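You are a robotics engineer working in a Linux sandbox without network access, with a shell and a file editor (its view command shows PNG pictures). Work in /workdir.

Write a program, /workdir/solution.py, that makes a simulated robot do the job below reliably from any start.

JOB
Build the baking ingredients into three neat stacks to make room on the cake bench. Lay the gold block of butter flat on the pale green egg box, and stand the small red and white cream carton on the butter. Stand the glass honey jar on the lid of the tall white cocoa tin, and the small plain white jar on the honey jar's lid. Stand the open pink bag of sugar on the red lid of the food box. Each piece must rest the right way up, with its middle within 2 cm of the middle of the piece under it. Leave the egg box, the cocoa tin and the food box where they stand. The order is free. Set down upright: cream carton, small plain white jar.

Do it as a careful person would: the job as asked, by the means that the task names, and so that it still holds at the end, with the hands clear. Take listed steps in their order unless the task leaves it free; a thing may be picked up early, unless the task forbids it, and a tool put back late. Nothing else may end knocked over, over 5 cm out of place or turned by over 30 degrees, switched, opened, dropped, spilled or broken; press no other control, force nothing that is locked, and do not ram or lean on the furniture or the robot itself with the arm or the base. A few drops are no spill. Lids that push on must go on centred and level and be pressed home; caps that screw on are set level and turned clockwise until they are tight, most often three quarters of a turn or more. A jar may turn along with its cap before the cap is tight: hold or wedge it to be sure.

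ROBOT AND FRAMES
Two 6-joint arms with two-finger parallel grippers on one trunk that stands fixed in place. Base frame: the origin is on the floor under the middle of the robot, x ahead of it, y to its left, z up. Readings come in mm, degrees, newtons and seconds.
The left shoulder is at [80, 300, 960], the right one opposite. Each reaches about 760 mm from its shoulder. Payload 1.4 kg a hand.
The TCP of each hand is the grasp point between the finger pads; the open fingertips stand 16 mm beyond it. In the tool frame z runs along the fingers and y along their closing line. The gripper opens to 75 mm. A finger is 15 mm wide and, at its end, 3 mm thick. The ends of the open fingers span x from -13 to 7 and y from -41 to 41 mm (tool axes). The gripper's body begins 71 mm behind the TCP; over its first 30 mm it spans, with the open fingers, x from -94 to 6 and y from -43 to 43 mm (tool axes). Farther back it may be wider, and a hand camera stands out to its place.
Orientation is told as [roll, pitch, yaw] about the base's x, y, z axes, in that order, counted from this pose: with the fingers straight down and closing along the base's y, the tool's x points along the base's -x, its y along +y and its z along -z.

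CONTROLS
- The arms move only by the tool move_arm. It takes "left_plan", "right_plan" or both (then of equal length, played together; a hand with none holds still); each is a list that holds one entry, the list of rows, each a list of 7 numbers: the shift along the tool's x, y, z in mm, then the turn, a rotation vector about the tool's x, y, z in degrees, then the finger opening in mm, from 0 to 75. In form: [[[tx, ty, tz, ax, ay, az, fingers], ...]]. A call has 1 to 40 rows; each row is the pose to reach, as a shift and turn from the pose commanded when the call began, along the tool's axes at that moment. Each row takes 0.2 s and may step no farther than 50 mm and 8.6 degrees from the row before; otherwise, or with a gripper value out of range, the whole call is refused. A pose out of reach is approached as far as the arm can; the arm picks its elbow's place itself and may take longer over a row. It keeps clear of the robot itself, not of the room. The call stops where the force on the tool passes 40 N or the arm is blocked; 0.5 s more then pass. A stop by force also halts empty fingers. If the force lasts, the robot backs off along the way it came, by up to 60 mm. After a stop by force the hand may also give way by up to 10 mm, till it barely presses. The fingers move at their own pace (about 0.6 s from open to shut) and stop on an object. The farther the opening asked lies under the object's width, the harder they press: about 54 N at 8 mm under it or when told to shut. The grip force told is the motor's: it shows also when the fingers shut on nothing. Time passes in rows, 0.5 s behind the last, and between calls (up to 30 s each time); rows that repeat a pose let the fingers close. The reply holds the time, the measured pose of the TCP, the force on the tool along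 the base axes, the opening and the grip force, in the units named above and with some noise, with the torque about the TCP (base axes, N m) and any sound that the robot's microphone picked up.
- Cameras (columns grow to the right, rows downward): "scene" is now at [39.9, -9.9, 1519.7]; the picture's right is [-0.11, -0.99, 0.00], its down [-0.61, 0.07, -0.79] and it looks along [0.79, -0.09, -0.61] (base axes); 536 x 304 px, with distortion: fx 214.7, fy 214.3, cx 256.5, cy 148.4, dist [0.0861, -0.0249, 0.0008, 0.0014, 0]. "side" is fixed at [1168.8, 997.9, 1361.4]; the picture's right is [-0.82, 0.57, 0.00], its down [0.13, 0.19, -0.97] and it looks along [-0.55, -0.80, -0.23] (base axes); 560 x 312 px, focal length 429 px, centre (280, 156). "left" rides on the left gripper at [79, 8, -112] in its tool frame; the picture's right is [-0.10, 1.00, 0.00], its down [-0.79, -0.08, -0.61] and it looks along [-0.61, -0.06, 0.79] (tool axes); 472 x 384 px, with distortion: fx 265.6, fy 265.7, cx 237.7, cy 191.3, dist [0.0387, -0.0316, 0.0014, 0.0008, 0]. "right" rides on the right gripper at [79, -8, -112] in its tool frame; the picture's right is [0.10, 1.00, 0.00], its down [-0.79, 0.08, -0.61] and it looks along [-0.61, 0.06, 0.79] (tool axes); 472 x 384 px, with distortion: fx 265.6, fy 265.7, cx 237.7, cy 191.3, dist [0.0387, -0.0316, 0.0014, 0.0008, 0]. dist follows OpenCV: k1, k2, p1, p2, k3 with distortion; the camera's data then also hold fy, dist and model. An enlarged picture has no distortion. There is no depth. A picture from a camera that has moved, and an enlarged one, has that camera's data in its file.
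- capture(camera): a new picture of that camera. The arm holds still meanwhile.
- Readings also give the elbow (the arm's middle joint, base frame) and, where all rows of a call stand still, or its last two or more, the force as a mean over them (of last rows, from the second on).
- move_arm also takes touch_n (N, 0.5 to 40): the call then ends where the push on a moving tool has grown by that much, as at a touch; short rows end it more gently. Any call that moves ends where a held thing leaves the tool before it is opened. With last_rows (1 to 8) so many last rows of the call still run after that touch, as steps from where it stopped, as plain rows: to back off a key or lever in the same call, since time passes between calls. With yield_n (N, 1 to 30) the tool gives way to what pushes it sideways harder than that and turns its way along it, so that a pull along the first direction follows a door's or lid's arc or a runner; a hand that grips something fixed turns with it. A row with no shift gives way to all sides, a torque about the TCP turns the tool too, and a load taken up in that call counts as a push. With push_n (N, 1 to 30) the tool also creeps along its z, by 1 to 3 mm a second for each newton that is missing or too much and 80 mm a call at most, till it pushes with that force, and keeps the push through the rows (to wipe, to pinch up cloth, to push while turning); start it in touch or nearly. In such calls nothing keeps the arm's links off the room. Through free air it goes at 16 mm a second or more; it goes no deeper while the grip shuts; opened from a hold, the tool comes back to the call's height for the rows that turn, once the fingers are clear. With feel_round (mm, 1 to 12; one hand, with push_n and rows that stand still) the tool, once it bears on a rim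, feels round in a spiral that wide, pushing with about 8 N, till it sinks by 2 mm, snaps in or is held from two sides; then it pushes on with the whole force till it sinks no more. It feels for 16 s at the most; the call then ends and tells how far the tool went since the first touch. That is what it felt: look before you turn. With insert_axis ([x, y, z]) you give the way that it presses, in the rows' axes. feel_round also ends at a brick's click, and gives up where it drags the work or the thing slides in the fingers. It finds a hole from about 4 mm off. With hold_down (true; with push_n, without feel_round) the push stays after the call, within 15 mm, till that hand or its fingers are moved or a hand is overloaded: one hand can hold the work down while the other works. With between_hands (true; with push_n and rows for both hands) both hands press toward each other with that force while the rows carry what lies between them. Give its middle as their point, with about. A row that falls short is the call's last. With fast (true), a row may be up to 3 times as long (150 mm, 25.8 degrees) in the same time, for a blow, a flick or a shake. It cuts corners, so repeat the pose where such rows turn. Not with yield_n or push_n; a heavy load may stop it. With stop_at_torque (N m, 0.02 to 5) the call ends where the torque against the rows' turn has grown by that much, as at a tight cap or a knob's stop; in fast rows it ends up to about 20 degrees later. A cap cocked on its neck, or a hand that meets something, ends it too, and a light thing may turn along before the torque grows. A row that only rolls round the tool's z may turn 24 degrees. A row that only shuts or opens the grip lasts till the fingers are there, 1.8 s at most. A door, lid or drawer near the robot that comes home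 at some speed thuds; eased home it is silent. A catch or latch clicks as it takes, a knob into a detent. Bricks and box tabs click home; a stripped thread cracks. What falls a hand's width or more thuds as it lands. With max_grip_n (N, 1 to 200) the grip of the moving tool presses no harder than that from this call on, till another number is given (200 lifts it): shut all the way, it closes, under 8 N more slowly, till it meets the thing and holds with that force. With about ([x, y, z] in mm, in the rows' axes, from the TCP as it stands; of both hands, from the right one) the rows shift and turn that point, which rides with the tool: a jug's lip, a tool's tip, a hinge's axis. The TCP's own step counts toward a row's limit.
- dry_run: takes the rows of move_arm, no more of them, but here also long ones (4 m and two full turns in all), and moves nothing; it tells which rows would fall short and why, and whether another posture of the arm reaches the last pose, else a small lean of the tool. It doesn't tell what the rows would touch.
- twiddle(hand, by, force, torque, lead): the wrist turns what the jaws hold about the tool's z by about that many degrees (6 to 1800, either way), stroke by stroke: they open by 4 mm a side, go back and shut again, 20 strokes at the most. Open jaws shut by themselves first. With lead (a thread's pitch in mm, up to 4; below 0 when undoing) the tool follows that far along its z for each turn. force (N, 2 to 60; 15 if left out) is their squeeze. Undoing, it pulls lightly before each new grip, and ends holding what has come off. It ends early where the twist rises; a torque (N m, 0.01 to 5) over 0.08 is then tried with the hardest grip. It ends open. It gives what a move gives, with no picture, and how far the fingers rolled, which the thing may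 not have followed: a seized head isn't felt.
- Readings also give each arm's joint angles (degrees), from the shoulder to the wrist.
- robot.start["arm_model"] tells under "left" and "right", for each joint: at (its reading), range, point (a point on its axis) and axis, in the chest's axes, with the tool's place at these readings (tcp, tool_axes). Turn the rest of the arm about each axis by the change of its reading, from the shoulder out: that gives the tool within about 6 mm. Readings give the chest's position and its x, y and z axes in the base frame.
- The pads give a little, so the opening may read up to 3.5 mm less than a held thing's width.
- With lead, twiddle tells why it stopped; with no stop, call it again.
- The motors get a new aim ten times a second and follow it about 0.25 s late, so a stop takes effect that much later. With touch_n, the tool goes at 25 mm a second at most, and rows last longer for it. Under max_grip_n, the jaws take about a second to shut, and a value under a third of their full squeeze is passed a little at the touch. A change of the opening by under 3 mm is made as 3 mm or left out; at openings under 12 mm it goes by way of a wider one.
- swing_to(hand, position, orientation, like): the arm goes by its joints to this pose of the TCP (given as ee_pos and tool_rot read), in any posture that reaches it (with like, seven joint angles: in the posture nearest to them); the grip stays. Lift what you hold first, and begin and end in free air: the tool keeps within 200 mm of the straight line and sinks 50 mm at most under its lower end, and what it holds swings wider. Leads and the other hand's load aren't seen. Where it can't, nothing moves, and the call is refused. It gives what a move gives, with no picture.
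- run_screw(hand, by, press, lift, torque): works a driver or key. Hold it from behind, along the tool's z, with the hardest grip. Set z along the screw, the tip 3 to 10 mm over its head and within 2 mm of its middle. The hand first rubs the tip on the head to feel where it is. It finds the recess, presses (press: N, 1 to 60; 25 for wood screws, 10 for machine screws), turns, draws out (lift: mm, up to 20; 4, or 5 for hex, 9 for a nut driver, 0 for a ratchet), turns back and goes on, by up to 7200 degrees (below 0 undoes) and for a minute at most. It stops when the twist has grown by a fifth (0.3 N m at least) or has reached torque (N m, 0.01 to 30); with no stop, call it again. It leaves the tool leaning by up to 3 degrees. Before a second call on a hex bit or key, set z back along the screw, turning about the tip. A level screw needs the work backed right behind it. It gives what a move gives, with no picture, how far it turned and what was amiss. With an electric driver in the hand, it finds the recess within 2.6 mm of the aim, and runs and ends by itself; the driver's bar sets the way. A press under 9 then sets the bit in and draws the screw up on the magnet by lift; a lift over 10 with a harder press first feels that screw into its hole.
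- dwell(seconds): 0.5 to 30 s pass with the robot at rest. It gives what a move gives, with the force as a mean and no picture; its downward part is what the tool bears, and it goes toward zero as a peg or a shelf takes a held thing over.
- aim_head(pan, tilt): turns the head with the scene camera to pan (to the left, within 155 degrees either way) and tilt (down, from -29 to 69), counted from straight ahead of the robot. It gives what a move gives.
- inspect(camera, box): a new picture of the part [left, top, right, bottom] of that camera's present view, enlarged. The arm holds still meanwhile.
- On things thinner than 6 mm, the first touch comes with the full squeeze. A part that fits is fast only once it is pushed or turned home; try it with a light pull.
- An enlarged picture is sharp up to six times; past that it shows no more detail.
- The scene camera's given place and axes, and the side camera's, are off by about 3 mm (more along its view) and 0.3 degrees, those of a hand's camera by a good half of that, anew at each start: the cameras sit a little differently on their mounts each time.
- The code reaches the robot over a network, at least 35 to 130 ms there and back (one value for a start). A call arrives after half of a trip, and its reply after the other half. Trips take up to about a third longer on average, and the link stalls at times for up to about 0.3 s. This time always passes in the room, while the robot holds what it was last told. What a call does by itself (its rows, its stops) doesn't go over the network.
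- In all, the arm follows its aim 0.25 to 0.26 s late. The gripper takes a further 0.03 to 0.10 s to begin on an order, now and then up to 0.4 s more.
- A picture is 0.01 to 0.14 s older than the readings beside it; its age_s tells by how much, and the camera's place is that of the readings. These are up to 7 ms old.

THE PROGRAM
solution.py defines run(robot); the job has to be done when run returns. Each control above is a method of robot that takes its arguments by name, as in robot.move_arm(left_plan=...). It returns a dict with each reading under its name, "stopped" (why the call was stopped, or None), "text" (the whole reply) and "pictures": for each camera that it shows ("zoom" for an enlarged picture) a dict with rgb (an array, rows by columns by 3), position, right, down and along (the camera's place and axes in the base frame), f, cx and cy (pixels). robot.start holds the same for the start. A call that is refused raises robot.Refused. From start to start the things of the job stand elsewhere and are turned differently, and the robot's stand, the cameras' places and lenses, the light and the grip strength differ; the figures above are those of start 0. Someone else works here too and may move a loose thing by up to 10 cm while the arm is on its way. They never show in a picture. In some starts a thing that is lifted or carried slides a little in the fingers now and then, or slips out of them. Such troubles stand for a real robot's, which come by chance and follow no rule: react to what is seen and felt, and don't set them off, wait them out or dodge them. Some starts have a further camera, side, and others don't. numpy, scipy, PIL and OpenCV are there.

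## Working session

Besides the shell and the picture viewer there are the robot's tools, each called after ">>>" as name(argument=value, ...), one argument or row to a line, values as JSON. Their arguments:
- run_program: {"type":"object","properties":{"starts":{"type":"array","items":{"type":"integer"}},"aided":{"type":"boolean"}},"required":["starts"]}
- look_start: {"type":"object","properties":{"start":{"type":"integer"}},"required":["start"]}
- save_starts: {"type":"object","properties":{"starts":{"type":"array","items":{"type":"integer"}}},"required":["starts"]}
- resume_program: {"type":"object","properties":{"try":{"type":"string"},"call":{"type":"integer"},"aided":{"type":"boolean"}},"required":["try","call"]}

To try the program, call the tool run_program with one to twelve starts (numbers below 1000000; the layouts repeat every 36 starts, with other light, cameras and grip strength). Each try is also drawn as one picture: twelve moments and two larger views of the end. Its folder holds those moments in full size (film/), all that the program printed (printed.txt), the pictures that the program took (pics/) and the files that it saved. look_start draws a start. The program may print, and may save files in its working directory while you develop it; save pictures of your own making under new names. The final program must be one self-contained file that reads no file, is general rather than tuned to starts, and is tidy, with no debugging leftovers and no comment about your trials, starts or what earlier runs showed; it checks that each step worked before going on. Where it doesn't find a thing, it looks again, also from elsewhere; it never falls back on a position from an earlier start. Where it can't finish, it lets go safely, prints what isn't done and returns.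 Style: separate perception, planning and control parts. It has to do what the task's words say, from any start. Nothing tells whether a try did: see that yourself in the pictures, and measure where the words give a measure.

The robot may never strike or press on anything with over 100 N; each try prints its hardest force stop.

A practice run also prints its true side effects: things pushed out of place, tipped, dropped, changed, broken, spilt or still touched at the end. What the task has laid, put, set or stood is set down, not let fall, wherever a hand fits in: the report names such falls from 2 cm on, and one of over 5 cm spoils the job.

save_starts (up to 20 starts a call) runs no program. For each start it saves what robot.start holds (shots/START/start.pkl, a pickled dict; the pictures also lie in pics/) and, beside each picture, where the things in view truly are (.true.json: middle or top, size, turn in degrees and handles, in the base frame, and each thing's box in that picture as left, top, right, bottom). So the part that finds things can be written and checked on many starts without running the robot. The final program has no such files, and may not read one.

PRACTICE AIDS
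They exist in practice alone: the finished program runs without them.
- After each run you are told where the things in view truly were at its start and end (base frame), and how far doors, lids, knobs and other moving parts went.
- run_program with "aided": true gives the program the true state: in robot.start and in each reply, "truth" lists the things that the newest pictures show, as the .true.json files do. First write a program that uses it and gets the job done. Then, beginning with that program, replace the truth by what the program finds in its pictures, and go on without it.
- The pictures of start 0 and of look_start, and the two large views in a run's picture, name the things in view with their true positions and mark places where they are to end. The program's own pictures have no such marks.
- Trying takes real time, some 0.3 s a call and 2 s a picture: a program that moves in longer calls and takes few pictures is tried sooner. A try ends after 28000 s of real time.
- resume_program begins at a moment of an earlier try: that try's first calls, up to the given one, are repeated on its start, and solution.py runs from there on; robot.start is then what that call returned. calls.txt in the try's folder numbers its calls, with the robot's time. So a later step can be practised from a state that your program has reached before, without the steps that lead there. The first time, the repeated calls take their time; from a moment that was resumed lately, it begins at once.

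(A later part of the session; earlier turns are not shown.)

```bash
cd /workdir; cat src/40_colour.py src/42_outline.py src/44_find.py
```

```text
# ======================================================================================
# Perception: colours
# ======================================================================================

COLOURS = ("red", "gold", "pink", "green", "white", "plain", "amber", "print", "label", "shiny", "glass")
COUNTER_TINT = np.array([0.08, 0.0, -0.12])


def ramp(values, zero, one):
    return np.clip((values - zero) / (one - zero), 0, 1)


def roughness(image):
    """How much the image's slope varies in the calmest patch that each pixel is part of."""
    slopes = [cv2.Sobel(blur(image, 1.1), -1, *order, scale=1 / 8) for order in ((1, 0), (0, 1))]
    variance = sum(cv2.blur(slope * slope, (7, 7)) - cv2.blur(slope, (7, 7)) ** 2 for slope in slopes)
    return cv2.erode(np.sqrt(np.maximum(variance, 0)), cv2.getStructuringElement(cv2.MORPH_ELLIPSE, (13, 13)))


def colour_cast(picture):
    """A camera's gains for red, green and blue, judged by the counter."""
    pixels = picture.project(grid(np.arange(480, 760, 8), np.arange(-480, 420, 8), COUNTER_Z))
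    seen = sample(picture.rgb, pixels)[picture.sees(pixels)] + 12.0
    if len(seen) < 200:
        return np.ones(3)
    return np.exp(np.median(np.log(seen / seen[:, 1:2]), axis=0) - COUNTER_TINT)


class View:
    """A picture, and how well each of its pixels suits each of the COLOURS."""

    def __init__(self, picture, cast=np.ones(3)):
        self.picture = picture
        rgb = picture.rgb.astype(np.float32)
        self.tint = blur(cv2.cvtColor(rgb / 255, cv2.COLOR_RGB2Lab), 0.7) * np.float32([1, 1.5, 1.5])
        r, g, b = cv2.split(np.log((blur(rgb, 0.8) + 12) / np.float32(cast)))
        warm, cool = r - g, b - g
        lit = ramp(np.maximum(r, g), np.log(55), np.log(95))
        red = ramp(warm, 0.35, 0.55) * ramp(cool, -0.55, -0.35)
        gold = ramp(-cool - 1.8 * warm, 0.08, 0.25)
        orange = ramp(warm, 0.25, 0.4) * ramp(cool, -0.35, -0.55)
        pink = ramp(warm, 0.1, 0.2) * ramp(cool, -0.02, 0.06) * ramp(warm, 0.8, 0.6)
        green = ramp(warm, 0.01, -0.04) * ramp(cool, 0.04, -0.01) * ramp(cool, -0.35, -0.25) * lit
        white = ramp(np.abs(warm), 0.13, 0.05) * ramp(np.abs(cool), 0.16, 0.06) * ramp(g, np.log(90), np.log(150))
        plain = white * ramp(roughness(b), 0.0045, 0.002)
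        amber = ramp(warm, 0.25, 0.42) * ramp(cool, -0.55, -0.35)
        mixed = ((white, red), (white * (1 - green), orange), (gold, plain), (white, np.maximum(amber, orange)))
        layers = [red, gold, pink, green, white, plain, amber] + [np.maximum(*pair) for pair in mixed]
        self.colours = np.stack([np.uint8(255 * layer) for layer in layers], -1)

    def suits(self, pixels, colours):
        """How well each pixel suits its colour, from 0 to 1."""
        rows, columns = self.picture.valid.shape
        column, row = np.moveaxis((pixels + 0.5).astype(int), -1, 0)
        return self.colours[np.clip(row, 0, rows - 1), np.clip(column, 0, columns - 1), colours] / np.float32(255)


# ======================================================================================
# Perception: fitting a thing's outline to pictures
# ======================================================================================

class Surface:
    """A kind's surface as bands of small faces."""

    def __init__(self, kind):
        rings = [np.pad(outline_points(*ring[1:4]), ((0, 0), (0, 1)), constant_values=ring[0]) for ring in kind.rings]
        self.corners = np.array([rings[0] * Z] + rings + [rings[-1] * Z])
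        for strays, way in zip(kind.crumple, (unit(rings[-1] * [1, 1, 0]), Z)):
            bearings = np.linspace(0, 360, len(strays), endpoint=False)
            self.corners[-2] += np.interp(bearing(rings[-1]), bearings, strays, period=360)[:, None] * way
        self.along = np.roll(self.corners, -1, axis=1) - self.corners
        self.middles = self.corners + self.along / 2
        self.centres = (self.middles[:-1] + self.middles[1:]) / 2
        self.areas = np.cross(self.along[:-1] + self.along[1:], np.diff(self.middles, axis=0)) / 2
        self.colours = [None] + [ring[4] for ring in kind.rings]
        self.label = kind.label
        self.swatches = [self._swatch(band) for band, colour in enumerate(self.colours)
                         if colour and length(self.areas[band]).sum() > 700]

    def _swatch(self, band, count=21):
        """Points spread evenly over a band, the area that each stands for, and their colour."""
        sizes = np.cumsum(length(self.areas[band]))
        faces = np.searchsorted(sizes, sizes[-1] * (np.arange(count) + 0.5) / count)
        on_top = band == len(self.colours) - 1
        shares = np.resize([0.1, 0.28, 0.6] if on_top else [0.2, 0.5, 0.8], count)[:, None]
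        points = self.middles[band, faces] * (1 - shares) + self.middles[band + 1, faces] * shares
        colour = self.colours[band]
        if on_top:
            colour = "label" if self.label else "shiny" if colour == "gold" else colour
        return points, unit(self.areas[band, faces]) * sizes[-1] / count, COLOURS.index(colour)

    def edges(self, eye):
        """Pieces of the edges that face an eye: middle, span, a point inside, the colour inside."""
        facing = np.sum(self.areas * (eye - self.centres), axis=-1) > 0
        pieces = []
        for band, colour in enumerate(self.colours):
            if colour is None:
                continue
            for ring, other in ((band, band - 1), (band + 1, band + 1)):
                if other == len(self.colours):
                    continue
                stands_out = self.colours[other] != colour and colour not in ("print", "glass")
                for j in np.flatnonzero(facing[band] & (stands_out | ~facing[other])):
                    pieces.append((self.middles[ring, j], self.along[ring, j], self.centres[band, j], colour))
            for j in np.flatnonzero(facing[band] != np.roll(facing[band], 1)):
                foot, span = self.corners[band, j], self.corners[band + 1, j] - self.corners[band, j]
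                count = int(length(span) / 7)
                for point in foot + span * (np.arange(count)[:, None] + 0.5) / max(count, 1):
                    pieces.append((point, span / count, point * Z, colour))
        if self.label and facing[-1].all():
            rim = np.pad(outline_points(*self.label, 0.1, 10, 2), ((0, 0), (0, 1)), constant_values=self.corners[-1, 0, 2])
            for a, b in zip(rim, np.roll(rim, -1, axis=0)):
                pieces.append(((a + b) / 2, b - a, a * Z, "label"))
        pieces = [piece for piece in pieces if length(piece[1]) > 1]
        middles, spans, insides, colours = zip(*pieces)
        return np.array(middles), np.array(spans), np.array(insides), np.array([COLOURS.index(c) for c in colours])


SURFACES = {kind: Surface(kind) for kind in KINDS}


def hidden(points, eye, things):
    """Which points lie behind one of the things."""
    steps = np.r_[2:20:2, 20:330:8][:, None, None]
    sight = points + unit(eye - points) * np.minimum(steps, length(eye - points)[:, None])
    result = np.zeros(len(points), bool)
    for thing in things:
        result |= thing.contains(sight, 0.7).any(axis=0)
    return result


def edge_profiles(thing, view, others, reach):
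    """The thing's visible edge points, and how well each shift across the edge suits the picture."""
    picture = view.picture
    middles, spans, insides, colours = SURFACES[thing.kind].edges(thing.local(picture.eye))
    points, ends, insides = (carry(thing.pose, p) for p in (middles, middles + spans / 2, insides))
    pixels = picture.project(points)
    half = picture.project(ends) - pixels
    outward = unit(half[:, ::-1] * [1, -1])
    outward *= np.sign(np.sum(outward * (pixels - picture.project(insides)), axis=-1))[:, None]
    scale = picture.focal / length(thing.middle - picture.eye)
    keep = picture.sees(pixels) & (length(half) < 100) & ~hidden(points, picture.eye, [thing] + others)

    step = max(0.5, 0.35 * scale)
    shifts = step * np.arange(-int(reach * scale / step) - 8, int(reach * scale / step) + 9)
    lines = (pixels[keep, None, None] + outward[keep, None, None] * shifts[:, None, None]
             + half[keep, None, None] * np.array([-0.6, 0, 0.6])[:, None])
    tint = sample(view.tint, lines).mean(axis=2)
    contrast = length(np.roll(tint, -2, axis=1) - np.roll(tint, 2, axis=1))
    own = view.suits(lines, colours[keep, None, None]).mean(axis=2)
    inner, outer = (sum(np.roll(own, way * n, axis=1) for n in (3, 5)) / 2 for way in (1, -1))
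    profiles = contrast / (contrast + 25) * (0.25 + 0.25 * inner + np.clip(inner - outer, 0, 1))
    profiles *= picture.sees(lines[:, :, 1])
    profiles[:, :5] = profiles[:, -5:] = 0
    return points[keep], outward[keep] / step, profiles.astype(np.float32), 2 * length(half[keep]) / scale, step / scale


def fit_outline(thing, views, others, motions, spans):
    """Move a thing by up to `spans` of each motion to where its edges suit the views best.

    Gives the moved thing and the mean match of its edges.
    """
    motions, spans = np.array(motions, float), np.array(spans, float)
    trials = np.array(list(itertools.product(np.linspace(-1, 1, 13), repeat=len(spans))))
    quality = 0.0
    for shrink in (1, 3.5, 12):
        centre = thing.pose[:3, 3]
        moves = trials * spans / shrink
        reach = 1.6 * spans.max() / shrink + 1
        scores, seen = np.zeros(len(moves)), 0.0
        for view in views:
            points, outward, profiles, weights, resolution = edge_profiles(thing, view, others, reach)
            if len(points) == 0:
                continue
            moved = points + motions[:, None, :3] + np.cross(np.radians(motions[:, None, 3:]), points - centre)
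            rates = np.sum((view.picture.project(moved) - view.picture.project(points)) * outward, axis=-1)
            slack = int(spans.max() / shrink / 12 / resolution)
            profiles = cv2.dilate(profiles, np.ones((1, 2 * slack + 1)))
            columns = moves @ rates + profiles.shape[1] // 2
            scores += sample(profiles, np.stack([columns, np.broadcast_to(np.arange(len(points)), columns.shape)], -1)) @ weights
            seen += weights.sum()
        if seen == 0:
            return thing, 0.0
        best = np.argmax(scores / seen - 1e-3 * length(trials))
        thing = Thing(thing.kind, frame(centre) @ nudge(moves[best] @ motions) @ frame(-centre) @ thing.pose)
        quality = scores[best] / seen
    return thing, quality


def fit_standing(thing, views, others, span):
    """Fit place and turn of a thing that stands on its foot."""
    count = 3 if thing.kind.symmetry else 2
    return fit_outline(thing, views, others, np.eye(6)[[0, 1, 5]][:count], [span] * count)


# ======================================================================================
# Perception: finding the things
# ======================================================================================

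def free_sight(picture, things):
    """For each pixel, how far one can see before one of the things comes in the way."""
    sight = picture.valid * np.float32(5000)
    for thing in sorted(things, key=lambda thing: -length(thing.middle - picture.eye)):
        pixels = picture.project(carry(thing.pose, SURFACES[thing.kind].corners.reshape(-1, 3)))
        if np.abs(pixels).max() < 5000:
            cv2.fillConvexPoly(sight, cv2.convexHull(pixels.round().astype(np.int32)), length(thing.middle - picture.eye))
    return sight * picture.valid


def colour_match(kind, poses, view, sight):
    """For many poses of a kind, how well the picture shows its colours there and not round about."""
    picture = view.picture
    eyes = carry(np.linalg.inv(poses), picture.eye[None])
    total = weights = 1e-6
    for points, areas, colour in SURFACES[kind].swatches:
        pixels = picture.project(carry(poses, points))
        visible = sample(sight, pixels) > length(eyes - Z * kind.height / 2)
        shown = np.maximum(np.sum(unit(eyes - points) * areas, axis=-1), 0) * np.where(visible, 1, 0.4)
        suits = np.where(visible, view.suits(pixels, colour), 0.1)
        match = np.sum(suits * shown, axis=-1) / (shown.sum(axis=-1) + 1e-6)
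        weight = np.sqrt(shown.sum(axis=-1))
        total, weights = total + weight * np.log(0.1 + 0.9 * match), weights + weight
    around = np.pad(outline_points(*kind.footprint + 9, 3, 3), ((0, 0), (0, 1)), constant_values=kind.height)
    spill = view.suits(picture.project(carry(poses, around)), COLOURS.index(kind.rings[-1][4])).mean(axis=-1)
    return np.exp(total / weights) * (1 - 0.7 * spill)


def likely_places(kind, places, view, others, count=6):
    """The best-coloured poses of a kind standing at the places, well apart."""
    period, sight = kind.symmetry or 1, free_sight(view.picture, others)
    rough = np.max([colour_match(kind, frame(places, turn(Z, yaw)), view, sight) for yaw in np.arange(0, period, 60)], axis=0)
    places = places[np.argsort(-rough)[:300]]
    poses = frame(places[:, None], turn(Z, np.arange(0, period, 10))).reshape(-1, 4, 4)
    scores = colour_match(kind, poses, view, sight)
    result = []
    least = max(0.15, 0.55 * scores.max(initial=0))
    while len(result) < count and scores.max(initial=0) > least:
        best = poses[np.argmax(scores)]
        result.append(Thing(kind, best))
        scores[length(poses[:, :3, 3] - best[:3, 3]) < 22] = 0
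    return result


def belief(thing, views, others, span=9):
    """The thing fitted to the views, and how much its edges and colours speak for it."""
    ways_round = (thing, thing.turned(180)) if thing.kind.crumple else (thing,)
    thing, edges = max((fit_standing(way, views, others, span) for way in ways_round), key=lambda fit: fit[1])
    colours = max(colour_match(thing.kind, thing.pose[None], view, free_sight(view.picture, others))[0] for view in views)
    return thing, edges * colours


def find(kind, places, views, others):
    """The likeliest pose of a kind at one of the places, and the belief in it."""
    for other in others:
        places = places[other.distance(places + Z * 15) > min(kind.footprint[1] - 12, 14)]
    found = [belief(guess, views, others) for view in views for guess in likely_places(kind, places, view, others)]
    found.sort(key=lambda pair: -pair[1])
    if kind.symmetry:
        found += [belief(thing.turned(yaw), views, others) for thing, _ in found[:2] for yaw in (-30, -15, 15, 30, 45)]
    if not found:
        return None, 0.0
    return belief(max(found, key=lambda pair: pair[1])[0], views, others, 5)


def find_edge(picture):
    """The counter's front edge as x = a + b * y: the line along which its tan colour begins."""
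    xs, ys = np.arange(250.0, 620), np.arange(-520.0, 420, 4)
    r, _, b = cv2.split(np.log(picture.from_above(blur(picture.rgb.astype(np.float32), 1.0), grid(xs, ys, COUNTER_Z)) + 25))
    rise = np.clip(cv2.Sobel(blur(r - b, 2.5), -1, 0, 1, scale=1 / 8), -0.03, 0.03)
    lines = grid(xs, np.linspace(-0.15, 0.15, 61), 0).reshape(-1, 3)
    rows = lines[:, :1] + lines[:, 1:2] * ys - xs[0]
    support = sample(rise, np.stack([np.broadcast_to(np.arange(len(ys)), rows.shape), rows], -1)).mean(axis=1)
    x, slope, _ = lines[np.argmax(support)]
    front_face = COUNTER_THICKNESS * max(x - picture.eye[0], 0) / (picture.eye[2] - COUNTER_Z)
    return np.array([x + front_face, slope])


def slide_between(before, after):
    """By how much a held piece has slid down; each of the two is a picture and where the piece should be in it."""
    if before[1].kind.blank:
        return 0
    slides = np.arange(-8, 61)
    strips = []
    for picture, held in (before, after):
        half_length, half_width, _ = held.kind.outlines[1, 1:]
        side = grid(np.arange(-65.0, held.kind.height + 15), np.linspace(-0.55, 0.55, 15) * half_width, -half_length)
        pixels = picture.project(carry(held.pose, side[..., ::-1].reshape(-1, 3))).reshape(side.shape[:2] + (2,))
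        change = np.gradient(sample(np.log(blur(picture.rgb.astype(np.float32), 1.5) + 25), pixels), axis=0)
        seen = cv2.erode(picture.sees(pixels).astype(np.uint8), np.ones((3, 1)))
        strips.append((np.tanh(change / 0.08) * seen[..., None]).reshape(len(side), -1))
    own = strips[0][60:-10]
    shifted_strips = np.array([strips[1][60 - slide:][:len(own)] for slide in slides])
    scores = np.sum(shifted_strips * own, axis=(1, 2)) / np.sqrt(np.sum(shifted_strips ** 2, axis=(1, 2)) + 1)
    return slides[np.argmax(scores * (1 - np.abs(slides) / 300))]
```

```bash
cd /workdir; cat src/50_calib.py src/55_eyes.py src/80_job.py
```

```text
# ======================================================================================
# Perception: where the hands truly are, from the grain of the counter
# ======================================================================================

class Grain:
    """The counter's speckled top as the scene camera sees it, to place the hand cameras by."""

    STEP, PATCH = 1.25, 16
    POINTS = grid(np.arange(330, 1000, STEP), np.arange(-720, 560, STEP), COUNTER_Z)

    def __init__(self, picture):
        self.map, _ = self._from_above(picture)

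    def _from_above(self, picture):
        grey, seen = (picture.from_above(image.astype(np.float32), self.POINTS)
                      for image in (cv2.cvtColor(picture.rgb, cv2.COLOR_RGB2GRAY), picture.valid))
        seen = (seen > 0.99).astype(np.float32)
        fine, coarse = (blur(grey * seen, sigma) / np.maximum(blur(seen, sigma), 1e-3) for sigma in (1.0, 5.5))
        return np.clip(fine - coarse, -25, 25) * seen, seen > 0

    def match(self, picture, search):
        """Specks of the counter that the picture shows too, and its lines of sight to them."""
        view, seen = self._from_above(picture)
        half, reach = self.PATCH, int(search / self.STEP)
        usable = cv2.erode(seen.astype(np.uint8), np.ones((2 * half + 1,) * 2), borderValue=0) > 0
        near = length(self.POINTS[::half, ::half] - picture.eye) < 2.8 * (picture.eye[2] - COUNTER_Z)
        here, there = [], []
        for i, j in np.argwhere(usable[::half, ::half] & near) * half:
            top, left = max(i - half - reach, 0), max(j - half - reach, 0)
            score = cv2.matchTemplate(self.map[top:i + half + reach + 1, left:j + half + reach + 1],
                                      view[i - half:i + half + 1, j - half:j + half + 1], cv2.TM_CCOEFF_NORMED)
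            row, column = np.unravel_index(np.argmax(score), score.shape)
            if score[row, column] > 0.45 and 0 < row < score.shape[0] - 1 and 0 < column < score.shape[1] - 1:
                fraction = [peak_offset(score[row - 1:row + 2, column]), peak_offset(score[row, column - 1:column + 2])]
                here.append(self.POINTS[i, j])
                there.append(self.POINTS[top + row + half, left + column + half] + self.STEP * np.r_[fraction, 0])
        if len(here) < 12:
            return np.zeros((2, 0, 3))
        here, there = np.array(here), np.array(there)
        _, agree = cv2.findHomography(here[:, :2], there[:, :2], cv2.RANSAC, 1.2 + search / 50)
        agree = np.zeros(len(here), bool) if agree is None else agree.ravel() > 0
        return there[agree], picture.rays(picture.project(here[agree]))


def peak_offset(three):
    return 0.5 * (three[0] - three[2]) / min(three[0] - 2 * three[1] + three[2], -1e-6)


@dataclass
class Sighting:
    """A hand camera's picture, placed as the motors read it."""

    picture: Picture
    joints: np.ndarray
    play: np.ndarray

    def true_pose(self, model):
        return model.correction(self.joints, self.play) @ self.picture.pose @ model.camera_seat

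    def true_picture(self, model):
        return replace(self.picture, pose=self.true_pose(model))


class Calibration:
    """Fits the errors of one arm so that its camera agrees with the scene camera on the counter."""

    ENOUGH_SPECKS, FIRST_SEARCH = 28, 65
    ROUGHNESS = np.array([0.5, 0.5, 0.5, 0.1, 0.1, 0.1])  # of a single pose about the model

    def __init__(self, kinematics, grain):
        self.kinematics, self.grain = kinematics, grain
        self.errors = np.zeros(len(ArmModel.SPREAD))
        self.fixes = []

    @property
    def model(self):
        return ArmModel(self.kinematics, self.errors)

    def add_all(self, sightings):
        """Take in the pictures that the camera can be placed by, the clearest first."""
        ranked = sorted(sightings, key=lambda s: -len(self.grain.match(s.true_picture(self.model), self.FIRST_SEARCH)[0]))
        for sighting in [sighting for sighting in ranked if not self._add(sighting)]:
            self._add(sighting)

    def _add(self, sighting):
        picture = sighting.true_picture(self.model)
        for search in (20, 5) if self.fixes else (self.FIRST_SEARCH, 15, 5):
            specks, rays = self.grain.match(picture, search)
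            if len(specks) < (self.ENOUGH_SPECKS if self.fixes else 2 * self.ENOUGH_SPECKS):
                return False
            pose, covariance = self._place_camera(picture, specks, rays)
            picture = replace(picture, pose=pose)
        whitener = np.linalg.inv(np.linalg.cholesky(4 * covariance + np.diag(self.ROUGHNESS ** 2)))
        self.fixes.append((sighting, np.linalg.inv(pose), whitener))
        self.errors = least_squares(self._misfits, self.errors, x_scale=ArmModel.SPREAD, loss="soft_l1",
                                    f_scale=3, max_nfev=10, xtol=2e-3).x
        return True

    @staticmethod
    def _place_camera(picture, specks, rays):
        def misfits(six):
            local = carry(np.linalg.inv(picture.pose @ nudge(six)), specks)
            return np.r_[picture.focal * (local[:, :2] / local[:, 2:] - rays[:, :2]).ravel(), six / 30]

        fit = least_squares(misfits, np.zeros(6), loss="soft_l1", f_scale=0.4, max_nfev=20)
        return picture.pose @ nudge(fit.x), np.linalg.inv(fit.jac.T @ fit.jac) * np.mean(fit.fun ** 2)

    def _misfits(self, errors):
        model = ArmModel(self.kinematics, errors)
        return np.concatenate([errors / ArmModel.SPREAD]
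                              + [whitener @ six_of(to_fix @ sighting.true_pose(model))
                                 for sighting, to_fix, whitener in self.fixes])


# ======================================================================================
# Perception: the cameras
# ======================================================================================

WORK_AREA = np.concatenate([grid(np.arange(340, 901, 20), np.arange(-620, 501, 20), COUNTER_Z).reshape(-1, 3),
                            grid(np.arange(380, 801, 20), np.arange(-460, 461, 20), COUNTER_Z + 140).reshape(-1, 3)])


class RoomCamera:
    """A camera that stays where it is, and enlarges what it is asked to show."""

    DETAIL = 0.9  # mm a pixel

    def __init__(self, robot, name):
        self.robot, self.name = robot, name
        data = robot.start["pictures"][name]
        self.overview = Picture.of(data)
        self.distortion = data.get("dist", (0.0, 0.0))[:2]

    def show(self, points):
        """One enlarged picture that holds the points, or None if they are out of view."""
        overview = self.overview
        size = np.array(overview.valid.shape[::-1])
        pixels = overview.project(points)
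        spread = np.minimum(np.sum(overview.rays(pixels)[:, :2] ** 2, axis=-1, keepdims=True), 2.5)
        pixels += (pixels - overview.centre) * spread * (self.distortion[0] + self.distortion[1] * spread)
        pixels = pixels[np.all((pixels > 0) & (pixels < size), axis=-1)]
        if len(pixels) == 0:
            return None
        zoom = np.clip(length(points.mean(axis=0) - overview.eye) / overview.focal / self.DETAIL, 1, 6)
        low, high = np.maximum(pixels.min(0) - 3, 0), np.minimum(pixels.max(0) + 3, size)
        shapes = size / zoom, size[::-1] / zoom, np.full(2, np.sqrt(size.prod()) / zoom)
        box = np.minimum(min(shapes, key=lambda shape: np.ceil((high - low) / shape / 0.9).prod()), size)
        counts = np.ceil(np.maximum(high - low - box, 0) / box / 0.88).astype(int) + 1
        steps = [np.linspace(a, b, n) if n > 1 else [(a + b) / 2] for a, b, n in zip(low, high - box, counts)]
        corners = np.clip(list(itertools.product(*steps)), 0, size - box)
        nearest = np.argmin(np.abs((pixels[:, None] - corners - box / 2) / box).max(axis=-1), axis=1)
        tiles = []
        for corner in corners[np.unique(nearest)]:
            reply = self.robot.inspect(camera=self.name, box=[int(round(n)) for n in (*corner, *(corner + box))])
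            tiles.append(Picture.of(reply["pictures"]["zoom"]))
        return stitch(tiles)


def around(things, reach):
    """Points on and round the things."""
    ring = np.pad(direction(np.arange(0, 360, 30)), ((0, 0), (0, 1)))
    return np.array([[*thing.xy, z] + point for thing in things for z in (thing.foot, thing.top + 10)
                     for share in (0.4, 1) for point in share * (length(thing.kind.footprint[:2]) + reach) * ring])


class Lookout:
    """Takes the pictures and keeps the bench up to date."""

    FREE_ROWS = 275       # of a hand camera's picture; the gripper's body fills the rest
    LEAST_BELIEF, LEAST_EDGES = 0.06, 0.09
    NEARBY = 140.0        # how far a thing may have been moved

    def __init__(self, robot, hands):
        self.robot, self.hands = robot, hands
        self.scene = RoomCamera(robot, "scene")
        self.panorama = self.scene.show(WORK_AREA)
        self.bench = Bench(find_edge(self.panorama))
        self.casts = {"scene": colour_cast(self.panorama)}
        self.beliefs = {}

    def sighting(self, hand):
        picture = Picture.of(self.robot.capture(camera=hand.side)["pictures"][hand.side])
        picture.valid[self.FREE_ROWS:] = False
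        fingers = finger_spheres(hand.opening)
        picture = picture.without_spheres(carry(hand.read_pose, fingers[:, :3]), fingers[:, 3] + 2)
        return Sighting(picture, hand.joints, hand.play)

    def hand_view(self, hand, sighting):
        return View(sighting.true_picture(hand.model), self.casts[hand.side])

    def scene_view(self, points):
        picture = self.scene.show(points)
        for hand in self.hands.values():
            centres, radii = arm_spheres(hand.model, hand.pose, hand.joints, hand.opening)
            picture = picture.without_spheres(centres, radii + 4)
        return View(picture, self.casts["scene"])

    def load_picture(self, hand):
        """The hand camera's picture, and where the load should be in it."""
        return self.sighting(hand).true_picture(hand.model), Thing(hand.load.kind, hand.pose @ hand.load.pose)

    def _places(self, kind):
        """Where a thing may stand: on the counter, or on the thing that it belongs on."""
        places = grid(np.arange(340, 860, 8.0), np.arange(-520, 500, 8.0), COUNTER_Z).reshape(-1, 3)
        places = places[self.bench.depth(places) > 10]
        support = self.bench.things.get(RESTS_ON.get(kind))
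        if support is not None:
            on_top = grid(*(np.arange(-half, half + 1, 6) for half in support.kind.footprint[:2]), support.kind.height)
            places = np.concatenate([places, carry(support.pose, on_top.reshape(-1, 3))])
        return places

    def _follow(self, kind, views, bench):
        """A known thing where it was, unless it shows clearly better nearby; and the belief in that."""
        before, others = bench.things[kind], bench.others(kind)
        here = belief(before, views, others)
        if here[1] > 0.7 * self.beliefs[kind]:
            return here
        places = self._places(kind)
        there = find(kind, places[length(places[:, :2] - before.xy) < self.NEARBY], views, others)
        return there if there[1] > max(1.6 * here[1], 0.45 * self.beliefs[kind]) else here

    def _uncovered(self):
        return [kind for kind in self.bench.things if not self.bench.is_covered(kind)]

    def search(self, views):
        """Look all over for the things that are missing."""
        for kind in self.bench.missing:
            thing, strength = find(kind, self._places(kind), views, self.bench.others())
            if strength > self.LEAST_BELIEF:
                self.bench = self.bench.with_thing(thing)
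                self.beliefs.setdefault(kind, strength)

    def survey(self):
        """With the arms out of the way, find every thing anew."""
        views = [self.scene_view(WORK_AREA if self.bench.missing else around(self.bench.others(), 90))]
        for kind in self._uncovered():
            thing, strength = self._follow(kind, views, self.bench)
            self.bench = self.bench.with_thing(thing) if strength > self.LEAST_BELIEF / 2 else self.bench.without(kind)
        self.search(views)

    def look_closely(self, hand, kind):
        """Check that nothing has been moved, and give the piece before the hand, placed sideways by the hand's camera."""
        views = [self.scene_view(around(self.bench.others(), 90))]
        for other in self._uncovered():
            self._check_unmoved(other, views, self.bench)
        piece, sideways = self.bench.things[kind], hand.pose[:3, 1] * [1, 1, 0]
        motions = np.pad([sideways, np.cross(sideways, Z), Z], ((0, 0), (0, 3)))
        seen, edges = fit_outline(piece, [self.hand_view(hand, self.sighting(hand))], self.bench.others(kind), motions, [5] * 3)
        if edges < self.LEAST_EDGES:
            raise Trouble(f"the {kind.name} is not before the hand")
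        return Thing(kind, frame(sideways * ((seen.middle - piece.middle) @ sideways)) @ piece.pose)

    def check_support(self, hand, kind):
        """Check that the thing under a hovering load has not been moved."""
        bench = self.bench.with_thing(Thing(hand.load.kind, hand.pose @ hand.load.pose))
        self._check_unmoved(kind, [self.scene_view(around([bench.things[kind]], 90))], bench)

    def _check_unmoved(self, kind, views, bench):
        thing, strength = self._follow(kind, views, bench)
        if strength > 0.45 * self.beliefs[kind] and length(thing.xy - bench.things[kind].xy) > 9:
            self.bench = self.bench.with_thing(thing)
            raise Mishap(f"the {kind.name} has been moved")


# ======================================================================================
# The job
# ======================================================================================

class Job:
    MOST_MOVES, MOST_SEARCHES = 16, 3
    LEAST_FIXES = 3
    MOST_SLIDE = 14.0
    # A call that ends with the tool sagging much more than this counts as blocked, and the load sinks.
    MOST_SAG_OVER_COUNTER, MOST_SAG_OVER_STACK = 76.0, 62.0

    def __init__(self, robot):
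        self.robot = robot
        self.hands = {side: Hand(robot, side) for side in SIDES}
        self.planner = Planner({})
        self.lookout = None

    @property
    def bench(self):
        return self.lookout.bench

    def set_up(self):
        """Take the arms out of the picture, find out how they truly move, and find the things."""
        for hand in self.hands.values():
            back = hand.stance - [60, 0, 0, 0, 0, 0]
            hand.go(*(Leg(stance, FREE) for stance in (back, shifted(back, up=100), on_side(hand.side, PARKED))))
            hand.synchronise()
        self.lookout = Lookout(self.robot, self.hands)
        grain = Grain(self.lookout.panorama)
        for hand in self.hands.values():
            self.calibrate(hand, grain)
        self.lookout.survey()

    def calibrate(self, hand, grain):
        """Show a hand's camera the counter; an arm that can't be placed by that is not used."""
        calibration = Calibration(hand.kinematics, grain)
        for offset in (0, [-25, 30, 0, 0, -4, 0]):
            sightings = []
            for stance in on_side(hand.side, np.add(SIGHTING_STANCES, offset)):
                hand.go(Leg(stance, FREE))
                hand.wait()
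                sightings.append(self.lookout.sighting(hand))
            hand.go(Leg(on_side(hand.side, PARKED), FREE))
            calibration.add_all(sightings)
            if len(calibration.fixes) >= self.LEAST_FIXES:
                self.planner.models[hand.side] = hand.model = calibration.model
                self.lookout.casts[hand.side] = np.median([colour_cast(s.true_picture(hand.model)) for s in sightings], axis=0)
                return

    def look_round(self):
        """Look for missing things with the hands' cameras too."""
        views = [self.lookout.scene_view(WORK_AREA)]
        for hand in (self.hands[side] for side in self.planner.models):
            for stance in on_side(hand.side, SIGHTING_STANCES[:2]):
                self.travel(hand, stance)
                hand.wait()
                views.append(self.lookout.hand_view(hand, self.lookout.sighting(hand)))
            self.park(hand)
        self.lookout.search(views)

    def travel(self, hand, goal):
        hand.go(*(Leg(stance, FREE) for stance in route(hand.model, hand.stance, goal, self.bench)))

    def park(self, hand):
        try:
            self.travel(hand, on_side(hand.side, PARKED))
        except Trouble:
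            hand.go(Leg(shifted(hand.stance, back=50, up=30), CAREFUL))
            self.travel(hand, on_side(hand.side, PARKED))
        hand.synchronise()

    def laden_way(self, hand, move, start, end):
        """The legs that carry a move's piece to just above a stance."""
        way = route(hand.model, start, lifted(hand.model, end), self.bench.without(move.piece.kind), move.load)
        return [Leg(stance, LADEN, True) for stance in way]

    def take(self, hand, move):
        kind = move.piece.kind
        hand.go(Leg(shifted(move.pick, back=0.75 * STANDOFF), CAREFUL))
        if hand.settle() > 6 or hand.close_in(move.pick) > 6:
            raise Trouble(f"the {hand.side} hand does not get to the {kind.name}")
        hand.grip(move.load, kind.width_at(move.grip[0]))

    def transfer(self, hand, move, way):
        """Lift, carry and set down, with a look after the lift and before the landing if the load is light enough."""
        kind, aloft = move.piece.kind, lifted(hand.model, move.pick)
        gripped = self.lookout.load_picture(hand)
        legs, slide = [Leg(move.pick, CAREFUL, True), Leg(aloft, CAREFUL, True)], 0
        if hand.sag_at(aloft) < self.MOST_SAG_OVER_COUNTER:
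            hand.go(*legs)
            legs, slide = [], slide_between(gripped, self.lookout.load_picture(hand))
            if slide > self.MOST_SLIDE:
                hand.go(*landing(shifted(move.pick, up=slide)))
                raise Mishap(f"the {kind.name} slid in the fingers")
        legs += way
        if hand.sag_at(way[-1].stance) < self.MOST_SAG_OVER_STACK:
            hand.go(*legs)
            legs, slide = [], slide_between(gripped, self.lookout.load_picture(hand))
            if move.goal.foot > COUNTER_Z:
                self.lookout.check_support(hand, RESTS_ON[kind])
        hand.go(*legs, *landing(shifted(move.place, up=min(slide, self.MOST_SLIDE))))
        offset = hand.pose[:3, 3] - move.place[:3]
        if length(offset[:2]) > 16 or not -10 < offset[2] < 30:
            hand.go(Leg(hand.stance, CAREFUL, True), Leg(way[-1].stance, CAREFUL, True),
                    *self.laden_way(hand, move, way[-1].stance, move.pick), *landing(move.pick))
            raise Trouble(f"the {kind.name} did not come to rest where it should")
        self.lookout.bench = self.bench.with_thing(move.goal)

    def carry_out(self, move):
        hand = self.hands[move.side]
        self.travel(hand, shifted(move.pick, back=STANDOFF))
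        hand.settle(3.0)
        move = move.aimed_at(self.lookout.look_closely(hand, move.piece.kind))
        way = self.laden_way(hand, move, lifted(hand.model, move.pick), move.place)
        try:
            self.take(hand, move)
            self.transfer(hand, move, way)
        finally:
            if hand.bears:
                hand.go(*self.laden_way(hand, move, hand.stance, move.pick), *landing(move.pick))
            hand.release()
            hand.go(Leg(shifted(hand.stance, back=STANDOFF), CAREFUL))

    def work(self):
        self.set_up()
        searches = 0
        for _ in range(self.MOST_MOVES):
            if self.bench.missing and searches < self.MOST_SEARCHES:
                searches += 1
                self.look_round()
            move = self.planner.next_move(self.bench)
            if move is None:
                return
            try:
                self.carry_out(move)
            except Trouble as trouble:
                print(f"Trying again: {trouble}.")
                if not isinstance(trouble, Mishap):
                    self.planner.failures.append(move)
            self.park(self.hands[move.side])
            self.lookout.survey()

    def report(self):
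        for kind, support in RESTS_ON.items():
            off_centre = self.bench.off_centre(kind) if self.lookout else np.inf
            if off_centre < 20:
                print(f"The {kind.name} stands on the {support.name}, {off_centre:.0f} mm from its middle.")
            else:
                print(f"Not done: the {kind.name} does not stand on the middle of the {support.name}.")


def run(robot):
    job = Job(robot)
    try:
        job.work()
    except (Trouble, robot.Refused) as trouble:
        print(f"Giving up: {trouble}.")
    job.report()
```

```bash
cd /workdir; cat src/60_planning.py
```

```text
# ======================================================================================
# Planning: the room that an arm takes
# ======================================================================================

WIDE_OPEN, STANDOFF = 75.0, 80.0
LIFTS = (38, 30, 23, 16)  # the first that is within reach

# Spheres as (x, y, z, radius) in the left tool's frame; a finger's y counts from its pad.
FINGER = np.array([(x, y, z, radius) for xs, y, z, radius in (
    ((-11, 5), 1.5, 14, 2.5), ((-14, 5), 3.5, 0, 4), ((-25, -10, 2), 6, -20, 6.5),
    ((-55, -25, 0), 12, -45, 12), ((-78, -50, -25, -2), 24, -65, 13)) for x in xs])
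PALM = np.array([(x, y, -75, 17) for x in (-78, -45, -10) for y in (-30, 0, 30)]
                + [(-44, 0, -110, 30), (-44, 0, -150, 30), (15, 0, -120, 8), (35, 0, -120, 8), (55, 4, -120, 8),
                   (85, 8, -120, 18)])
ARM_SHARES = np.array([np.interp(np.arange(6), [at - 1, at, at + 1], [0, 1, 0])
                       for at in np.r_[1:3:1 / 6, 3, 3.5]])
ARM_RADIUS = 45.0


def finger_spheres(opening):
    finger = FINGER + [0, opening / 2, 0, 0]
    return np.concatenate([finger, finger * [1, -1, 1, 1]])


def arm_spheres(model, frames, joints, opening=WIDE_OPEN):
    """Centres and radii of spheres that cover an arm and its hand."""
    hand = np.concatenate([finger_spheres(opening), PALM * [1, np.sign(model.kinematics.pillar[1]), 1, 1]])
    arm = carry(model.seat, ARM_SHARES @ model.kinematics.skeleton(joints))
    return np.concatenate([carry(frames, hand[:, :3]), arm], -2), np.r_[hand[:, 3], [ARM_RADIUS] * len(ARM_SHARES)]


def hull_points(thing):
    outline = outline_points(*thing.kind.footprint, 3, 3)
    return carry(thing.pose, np.array([(x, y, z) for x, y in outline for z in (0, thing.kind.height / 2)]))


def margins(model, stances, bench, load=None):
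    """For each stance the gap to the bench and its things, the reach to spare, and the joints.

    A load is a thing placed in the tool's frame.
    """
    frames = stance_frames(stances)
    joints, room = model.solve(frames)
    gaps, fine = np.zeros(room.shape), room > 0
    centres, radii = arm_spheres(model, frames[fine], joints[fine])
    if load is not None:
        centres = np.concatenate([centres, carry(frames[fine], hull_points(load))], -2)
        radii = np.pad(radii, (0, centres.shape[-2] - len(radii)))
    gaps[fine] = (bench.distance(centres) - radii).min(axis=-1)
    return gaps, room, joints


def shifted(stances, back=0.0, up=0.0):
    """Stances drawn back along the fingers and raised."""
    return stances + np.pad(up * Z - back * stance_frames(stances)[..., :3, 2], [(0, 0)] * (np.ndim(stances) - 1) + [(0, 3)])


def on_side(side, stances):
    """Stances of the left hand, mirrored for the right one."""
    return np.array(stances, float) * np.array([1, SIDES[side]])[[0, 1, 0, 1, 0, 1]]


def stance_distance(a, b):
    return np.maximum(length(b[..., :3] - a[..., :3]), 5.5 * length(b[..., 3:] - a[..., 3:]))


PARKED = (130, 520, 1030, 60, 10, 0)
SIGHTING_STANCES = ((270, 280, 1070, 25, 50, 90), (260, 180, 1250, -30, 65, 90), (490, 200, 1170, -40, 70, 90),
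                    (500, 40, 1160, 0, 72, 90), (380, 250, 1150, -10, 30, 0), (480, -50, 1165, -15, 57, -90),
                    (520, 170, 1155, -45, 52, -90), (480, 280, 1200, 15, 45, -70), (440, 380, 1210, 0, 75, -95))


# ======================================================================================
# Planning: grips and their order
# ======================================================================================

LEANS = np.r_[0:40:10, 40:101:5]
HEADINGS = np.arange(-102.0, 103, 6)
LEAST_GAP, LEAST_ROOM = 3.0, 6.0


@dataclass(frozen=True, eq=False)
class Move:
    """One piece taken from where it stands to a goal, by one hand."""

    side: str
    piece: Thing
    goal: Thing
    grip: np.ndarray  # height over the piece's foot, distance back from its middle, lean
    pick: np.ndarray
    place: np.ndarray
    cost: float

    @property
    def load(self):
        """The piece in the tool's frame, with its x along the hand's heading."""
        return Thing(self.goal.kind, np.linalg.inv(stance_frames(self.place)) @ self.goal.pose)

    def aimed_at(self, piece):
        """The same move for a piece that stands a little differently."""
        turned = wrap(piece.yaw - self.piece.yaw, piece.kind.symmetry) if piece.kind.symmetry else 0
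        return replace(self, piece=piece, pick=grip_stances(piece.pose[:3, 3], self.grip[None], self.pick[3] + turned)[0, 0])


def grip_stances(foot, grips, headings):
    """Stances for each grip and heading at a piece with its foot at this point."""
    height, back, lean, heading = np.broadcast_arrays(*grips.T[..., None], headings)
    xy = foot[:2] - back[..., None] * direction(heading)
    return np.stack([xy[..., 0], xy[..., 1], foot[2] + height, heading, lean, 0 * lean], -1)


def grips_for(kind):
    """The grips at which the palm and the camera stay clear of the piece."""
    grips = np.array(list(itertools.product(kind.grip_heights, kind.grip_backs, LEANS)), float)
    piece = Thing(kind, np.eye(4))
    palms = carry(stance_frames(grip_stances(np.zeros(3), grips, 0)[:, 0]), PALM[:, :3])
    return grips[(piece.distance(palms) - PALM[:, 3]).min(axis=-1) > 5]


def grip_costs(model, stances, bench):
    """How hard it is to come to each stance along the fingers and to lift from it; infinite if it can't be done."""
    gap, room, joints = margins(model, stances, bench)
    for back, up in ((0, LIFTS[-1]), (STANDOFF, 0), (STANDOFF * 0.6, 0), (STANDOFF * 0.3, 0)):
        fine = (gap > LEAST_GAP) & (room > LEAST_ROOM)
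        more_gap, more_room, _ = margins(model, shifted(stances[fine], back, up), bench)
        gap[fine], room[fine] = np.minimum(gap[fine], more_gap), np.minimum(room[fine], more_room)
    headroom = model.solve(stance_frames(shifted(stances, up=LIFTS[0])))[1]
    costs = (np.maximum(15 - gap, 0) / 4) ** 2 + (np.maximum(40 - np.minimum(room, headroom), 0) / 14) ** 2
    costs += ((joints[..., 4] - 90) / 35) ** 2 + (joints[..., 5] / 60) ** 2
    return np.where((gap > LEAST_GAP) & (room > LEAST_ROOM), costs, np.inf)


def lifted(model, stance):
    stances = np.array([shifted(stance, up=lift) for lift in LIFTS])
    return stances[np.argmax(np.minimum(model.solve(stance_frames(stances))[1], LEAST_ROOM))]


def best_stances(model, foot, grips, headings, bench):
    """For each grip its best stance at a foot point, and the cost of that."""
    stances = grip_stances(foot, grips, headings)
    costs = grip_costs(model, stances, bench)
    best = np.arange(len(grips)), np.argmin(costs, axis=1)
    return stances[best], costs[best]


def top_middle(thing):
    return np.r_[thing.xy, thing.top]


class Planner:
    """Chooses the hand, the grip and the order, and sets pieces aside where that is needed."""

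    TIGHT = 14.0  # the cost above which a detour is weighed up

    def __init__(self, models):
        self.models = models
        self.failures = []

    def picks(self, bench, kind):
        """The ways to take a piece: for each hand its grips, their stances and their costs."""
        piece, grips = bench.things[kind], grips_for(kind)
        headings = wrap(piece.yaw + np.arange(0, 360, kind.symmetry)) if kind.symmetry else HEADINGS
        result = {}
        for side, model in self.models.items():
            stances, costs = best_stances(model, piece.pose[:3, 3], grips, headings, bench.without(kind))
            costs += (grips[:, 1] / 14) ** 2 + ((grips[:, 0] - kind.grip_heights[0]) / 15) ** 2
            costs += sum(8.0 * (np.abs(grips[:, 2] - failure.grip[2]) <= 10) for failure in self.failures
                         if (failure.piece.kind, failure.side) == (kind, side))
            fine = np.isfinite(costs)
            if fine.any():
                result[side] = grips[fine], stances[fine], costs[fine]
        return result

    def move(self, bench, kind, foot, picks=None):
        """The best way to bring a piece's foot to a point, or None."""
        moves = []
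        for side, (grips, stances, costs) in (self.picks(bench, kind) if picks is None else picks).items():
            places, more = best_stances(self.models[side], foot, grips, HEADINGS, bench.without(kind))
            i = np.argmin(costs + more)
            goal = Thing.standing(kind, foot, places[i, 3], foot[2])
            moves.append(Move(side, bench.things[kind], goal, grips[i], stances[i], places[i], costs[i] + more[i]))
        return min((move for move in moves if np.isfinite(move.cost)), key=lambda move: move.cost, default=None)

    def stacking(self, bench, kind):
        return self.move(bench, kind, top_middle(bench.things[RESTS_ON[kind]]))

    @staticmethod
    def due(bench):
        """The pieces that are free to be put on a support that is ready for them."""
        return [kind for kind, support in RESTS_ON.items()
                if kind in bench.things and not bench.is_stacked(kind) and not bench.is_covered(kind)
                and bench.is_stacked(support)]

    def sequence(self, bench):
        """The cheapest of the longest rows of stacking moves."""
        rows = {frozenset(): (0.0, [], bench)}
        for _ in RESTS_ON:
            longer = {}
            for done, (cost, moves, state) in rows.items():
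                for move in filter(None, (self.stacking(state, kind) for kind in self.due(state))):
                    key = done | {move.piece.kind}
                    if cost + move.cost < longer.get(key, [np.inf])[0]:
                        longer[key] = cost + move.cost, moves + [move], state.with_thing(move.goal)
            if not longer:
                break
            rows = longer
        return min(rows.values(), key=lambda row: row[0])[1]

    def detour(self, bench, wanted):
        """The cheapest move that sets a piece aside so that a wanted one can be stacked, and the cost of both."""
        options = []
        for kind in RESTS_ON:
            if kind not in bench.things or bench.is_stacked(kind) or bench.is_covered(kind):
                continue
            picks, rest = self.picks(bench, kind), bench.without(kind)
            helped = [other for other in wanted if other is kind or self.stacking(rest, other)]
            if not picks or not helped:
                continue
            for move in filter(None, (self.move(bench, kind, spot, picks) for spot in free_spots(bench, kind))):
                for after in filter(None, (self.stacking(bench.with_thing(move.goal), other) for other in helped)):
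                    options.append((move.cost + after.cost + length(move.goal.xy - move.piece.xy) / 150, move))
        return min(options, key=lambda option: option[0], default=(np.inf, None))

    def next_move(self, bench):
        moves = self.sequence(bench)
        if not moves:
            return self.detour(bench, self.due(bench))[1]
        if moves[0].cost > self.TIGHT:
            cost, detour = self.detour(bench, [moves[0].piece.kind])
            if cost < moves[0].cost - 4:
                return detour
        return moves[0]


def free_spots(bench, kind):
    """Points on the counter's bare front strip, among the things, with room for a piece."""
    ys = [thing.xy[1] for thing in bench.things.values()]
    radius = length(kind.footprint[:2])
    spots = grid(kind.footprint[0] + np.array([18, 65]), np.arange(min(ys) - 120, max(ys) + 100, 40), COUNTER_Z).reshape(-1, 3)
    spots[:, 0] += bench.edge[0] + bench.edge[1] * spots[:, 1]
    room = np.min([thing.distance(spots + 10 * Z) for thing in bench.others(kind)], axis=0)
    return spots[(room > radius + 15) & (length(spots[:, :2] - bench.things[kind].xy) > 20)]


# ======================================================================================
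# Planning: routes
# ======================================================================================

def leg_costs(model, starts, ends, bench, load, terminals):
    """The cost of straight legs, infinite where they come too near to something. A load is kept low, over the counter."""
    lengths = stance_distance(starts, ends)
    shares = np.linspace(0, 1, int(lengths.max() / 20) + 3)[:, None]
    stances = starts[..., None, :] * (1 - shares) + ends[..., None, :] * shares
    gaps, room, _ = margins(model, stances, bench, load)
    fine = True
    for found, at_terminals in zip((gaps, room), margins(model, terminals, bench, load)):
        eased = at_terminals - 2 + 0.1 * stance_distance(stances[..., None, :], terminals)
        fine &= (found > np.minimum(12, eased.min(axis=-1))).all(axis=-1)
    weights = 1 + (np.maximum(45 - gaps, 0) / 10) ** 2
    if load is not None:
        feet = carry(stance_frames(stances), load.pose[None, :3, 3])[..., 0, :]
        weights += np.maximum(40 - bench.depth(feet), 0) / 10 + (feet[..., 2] - COUNTER_Z) / 200
    return np.where(fine, lengths * weights.mean(axis=-1), np.inf)


def via_stances(start, goal, level, count=300):
    """Stances to pass through: straight above both ends, and scattered above and before the line between them."""
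    random = np.random.default_rng(0)
    above = [shifted(end, up=height) for end in (start, goal) for height in (20, 45, 70, 100, 135, 170)]
    scattered = start + (goal - start) * np.clip(random.uniform(-0.4, 1.4, (count, 1)), 0, 1)
    offsets = random.uniform([-200, -100, 0, -20, -15, 0], [40, 100, 260, 20, 30, 0], (count, 6))
    offsets[:, 4] *= not level
    return np.concatenate([above, scattered + offsets * random.random((count, 1))])


def route(model, start, goal, bench, load=None):
    """Stances that lead to the goal clear of everything; a load stays level."""
    terminals = np.array([start, goal], float)
    vias = via_stances(*terminals, level=load is not None)
    gaps, room, _ = margins(model, vias, bench, load)
    vias = np.concatenate([terminals[:1], vias[(gaps > 12) & (room > 8)][:45]])
    first, last = (leg_costs(model, *legs, bench, load, terminals) for legs in ((start, vias), (vias, goal)))
    i, j = np.nonzero(np.isfinite(first[:, None] + last))
    costs = first[i] + last[j] + 25 * (np.sign(i) + np.sign(j))
    if len(costs):
        costs += leg_costs(model, vias[i], vias[j], bench, load, terminals)
    if not np.isfinite(costs).any():
        raise Trouble("there is no clear way")
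    best = np.argmin(costs)
    return [vias[k] for k in (i[best], j[best]) if k] + [terminals[1]]
```

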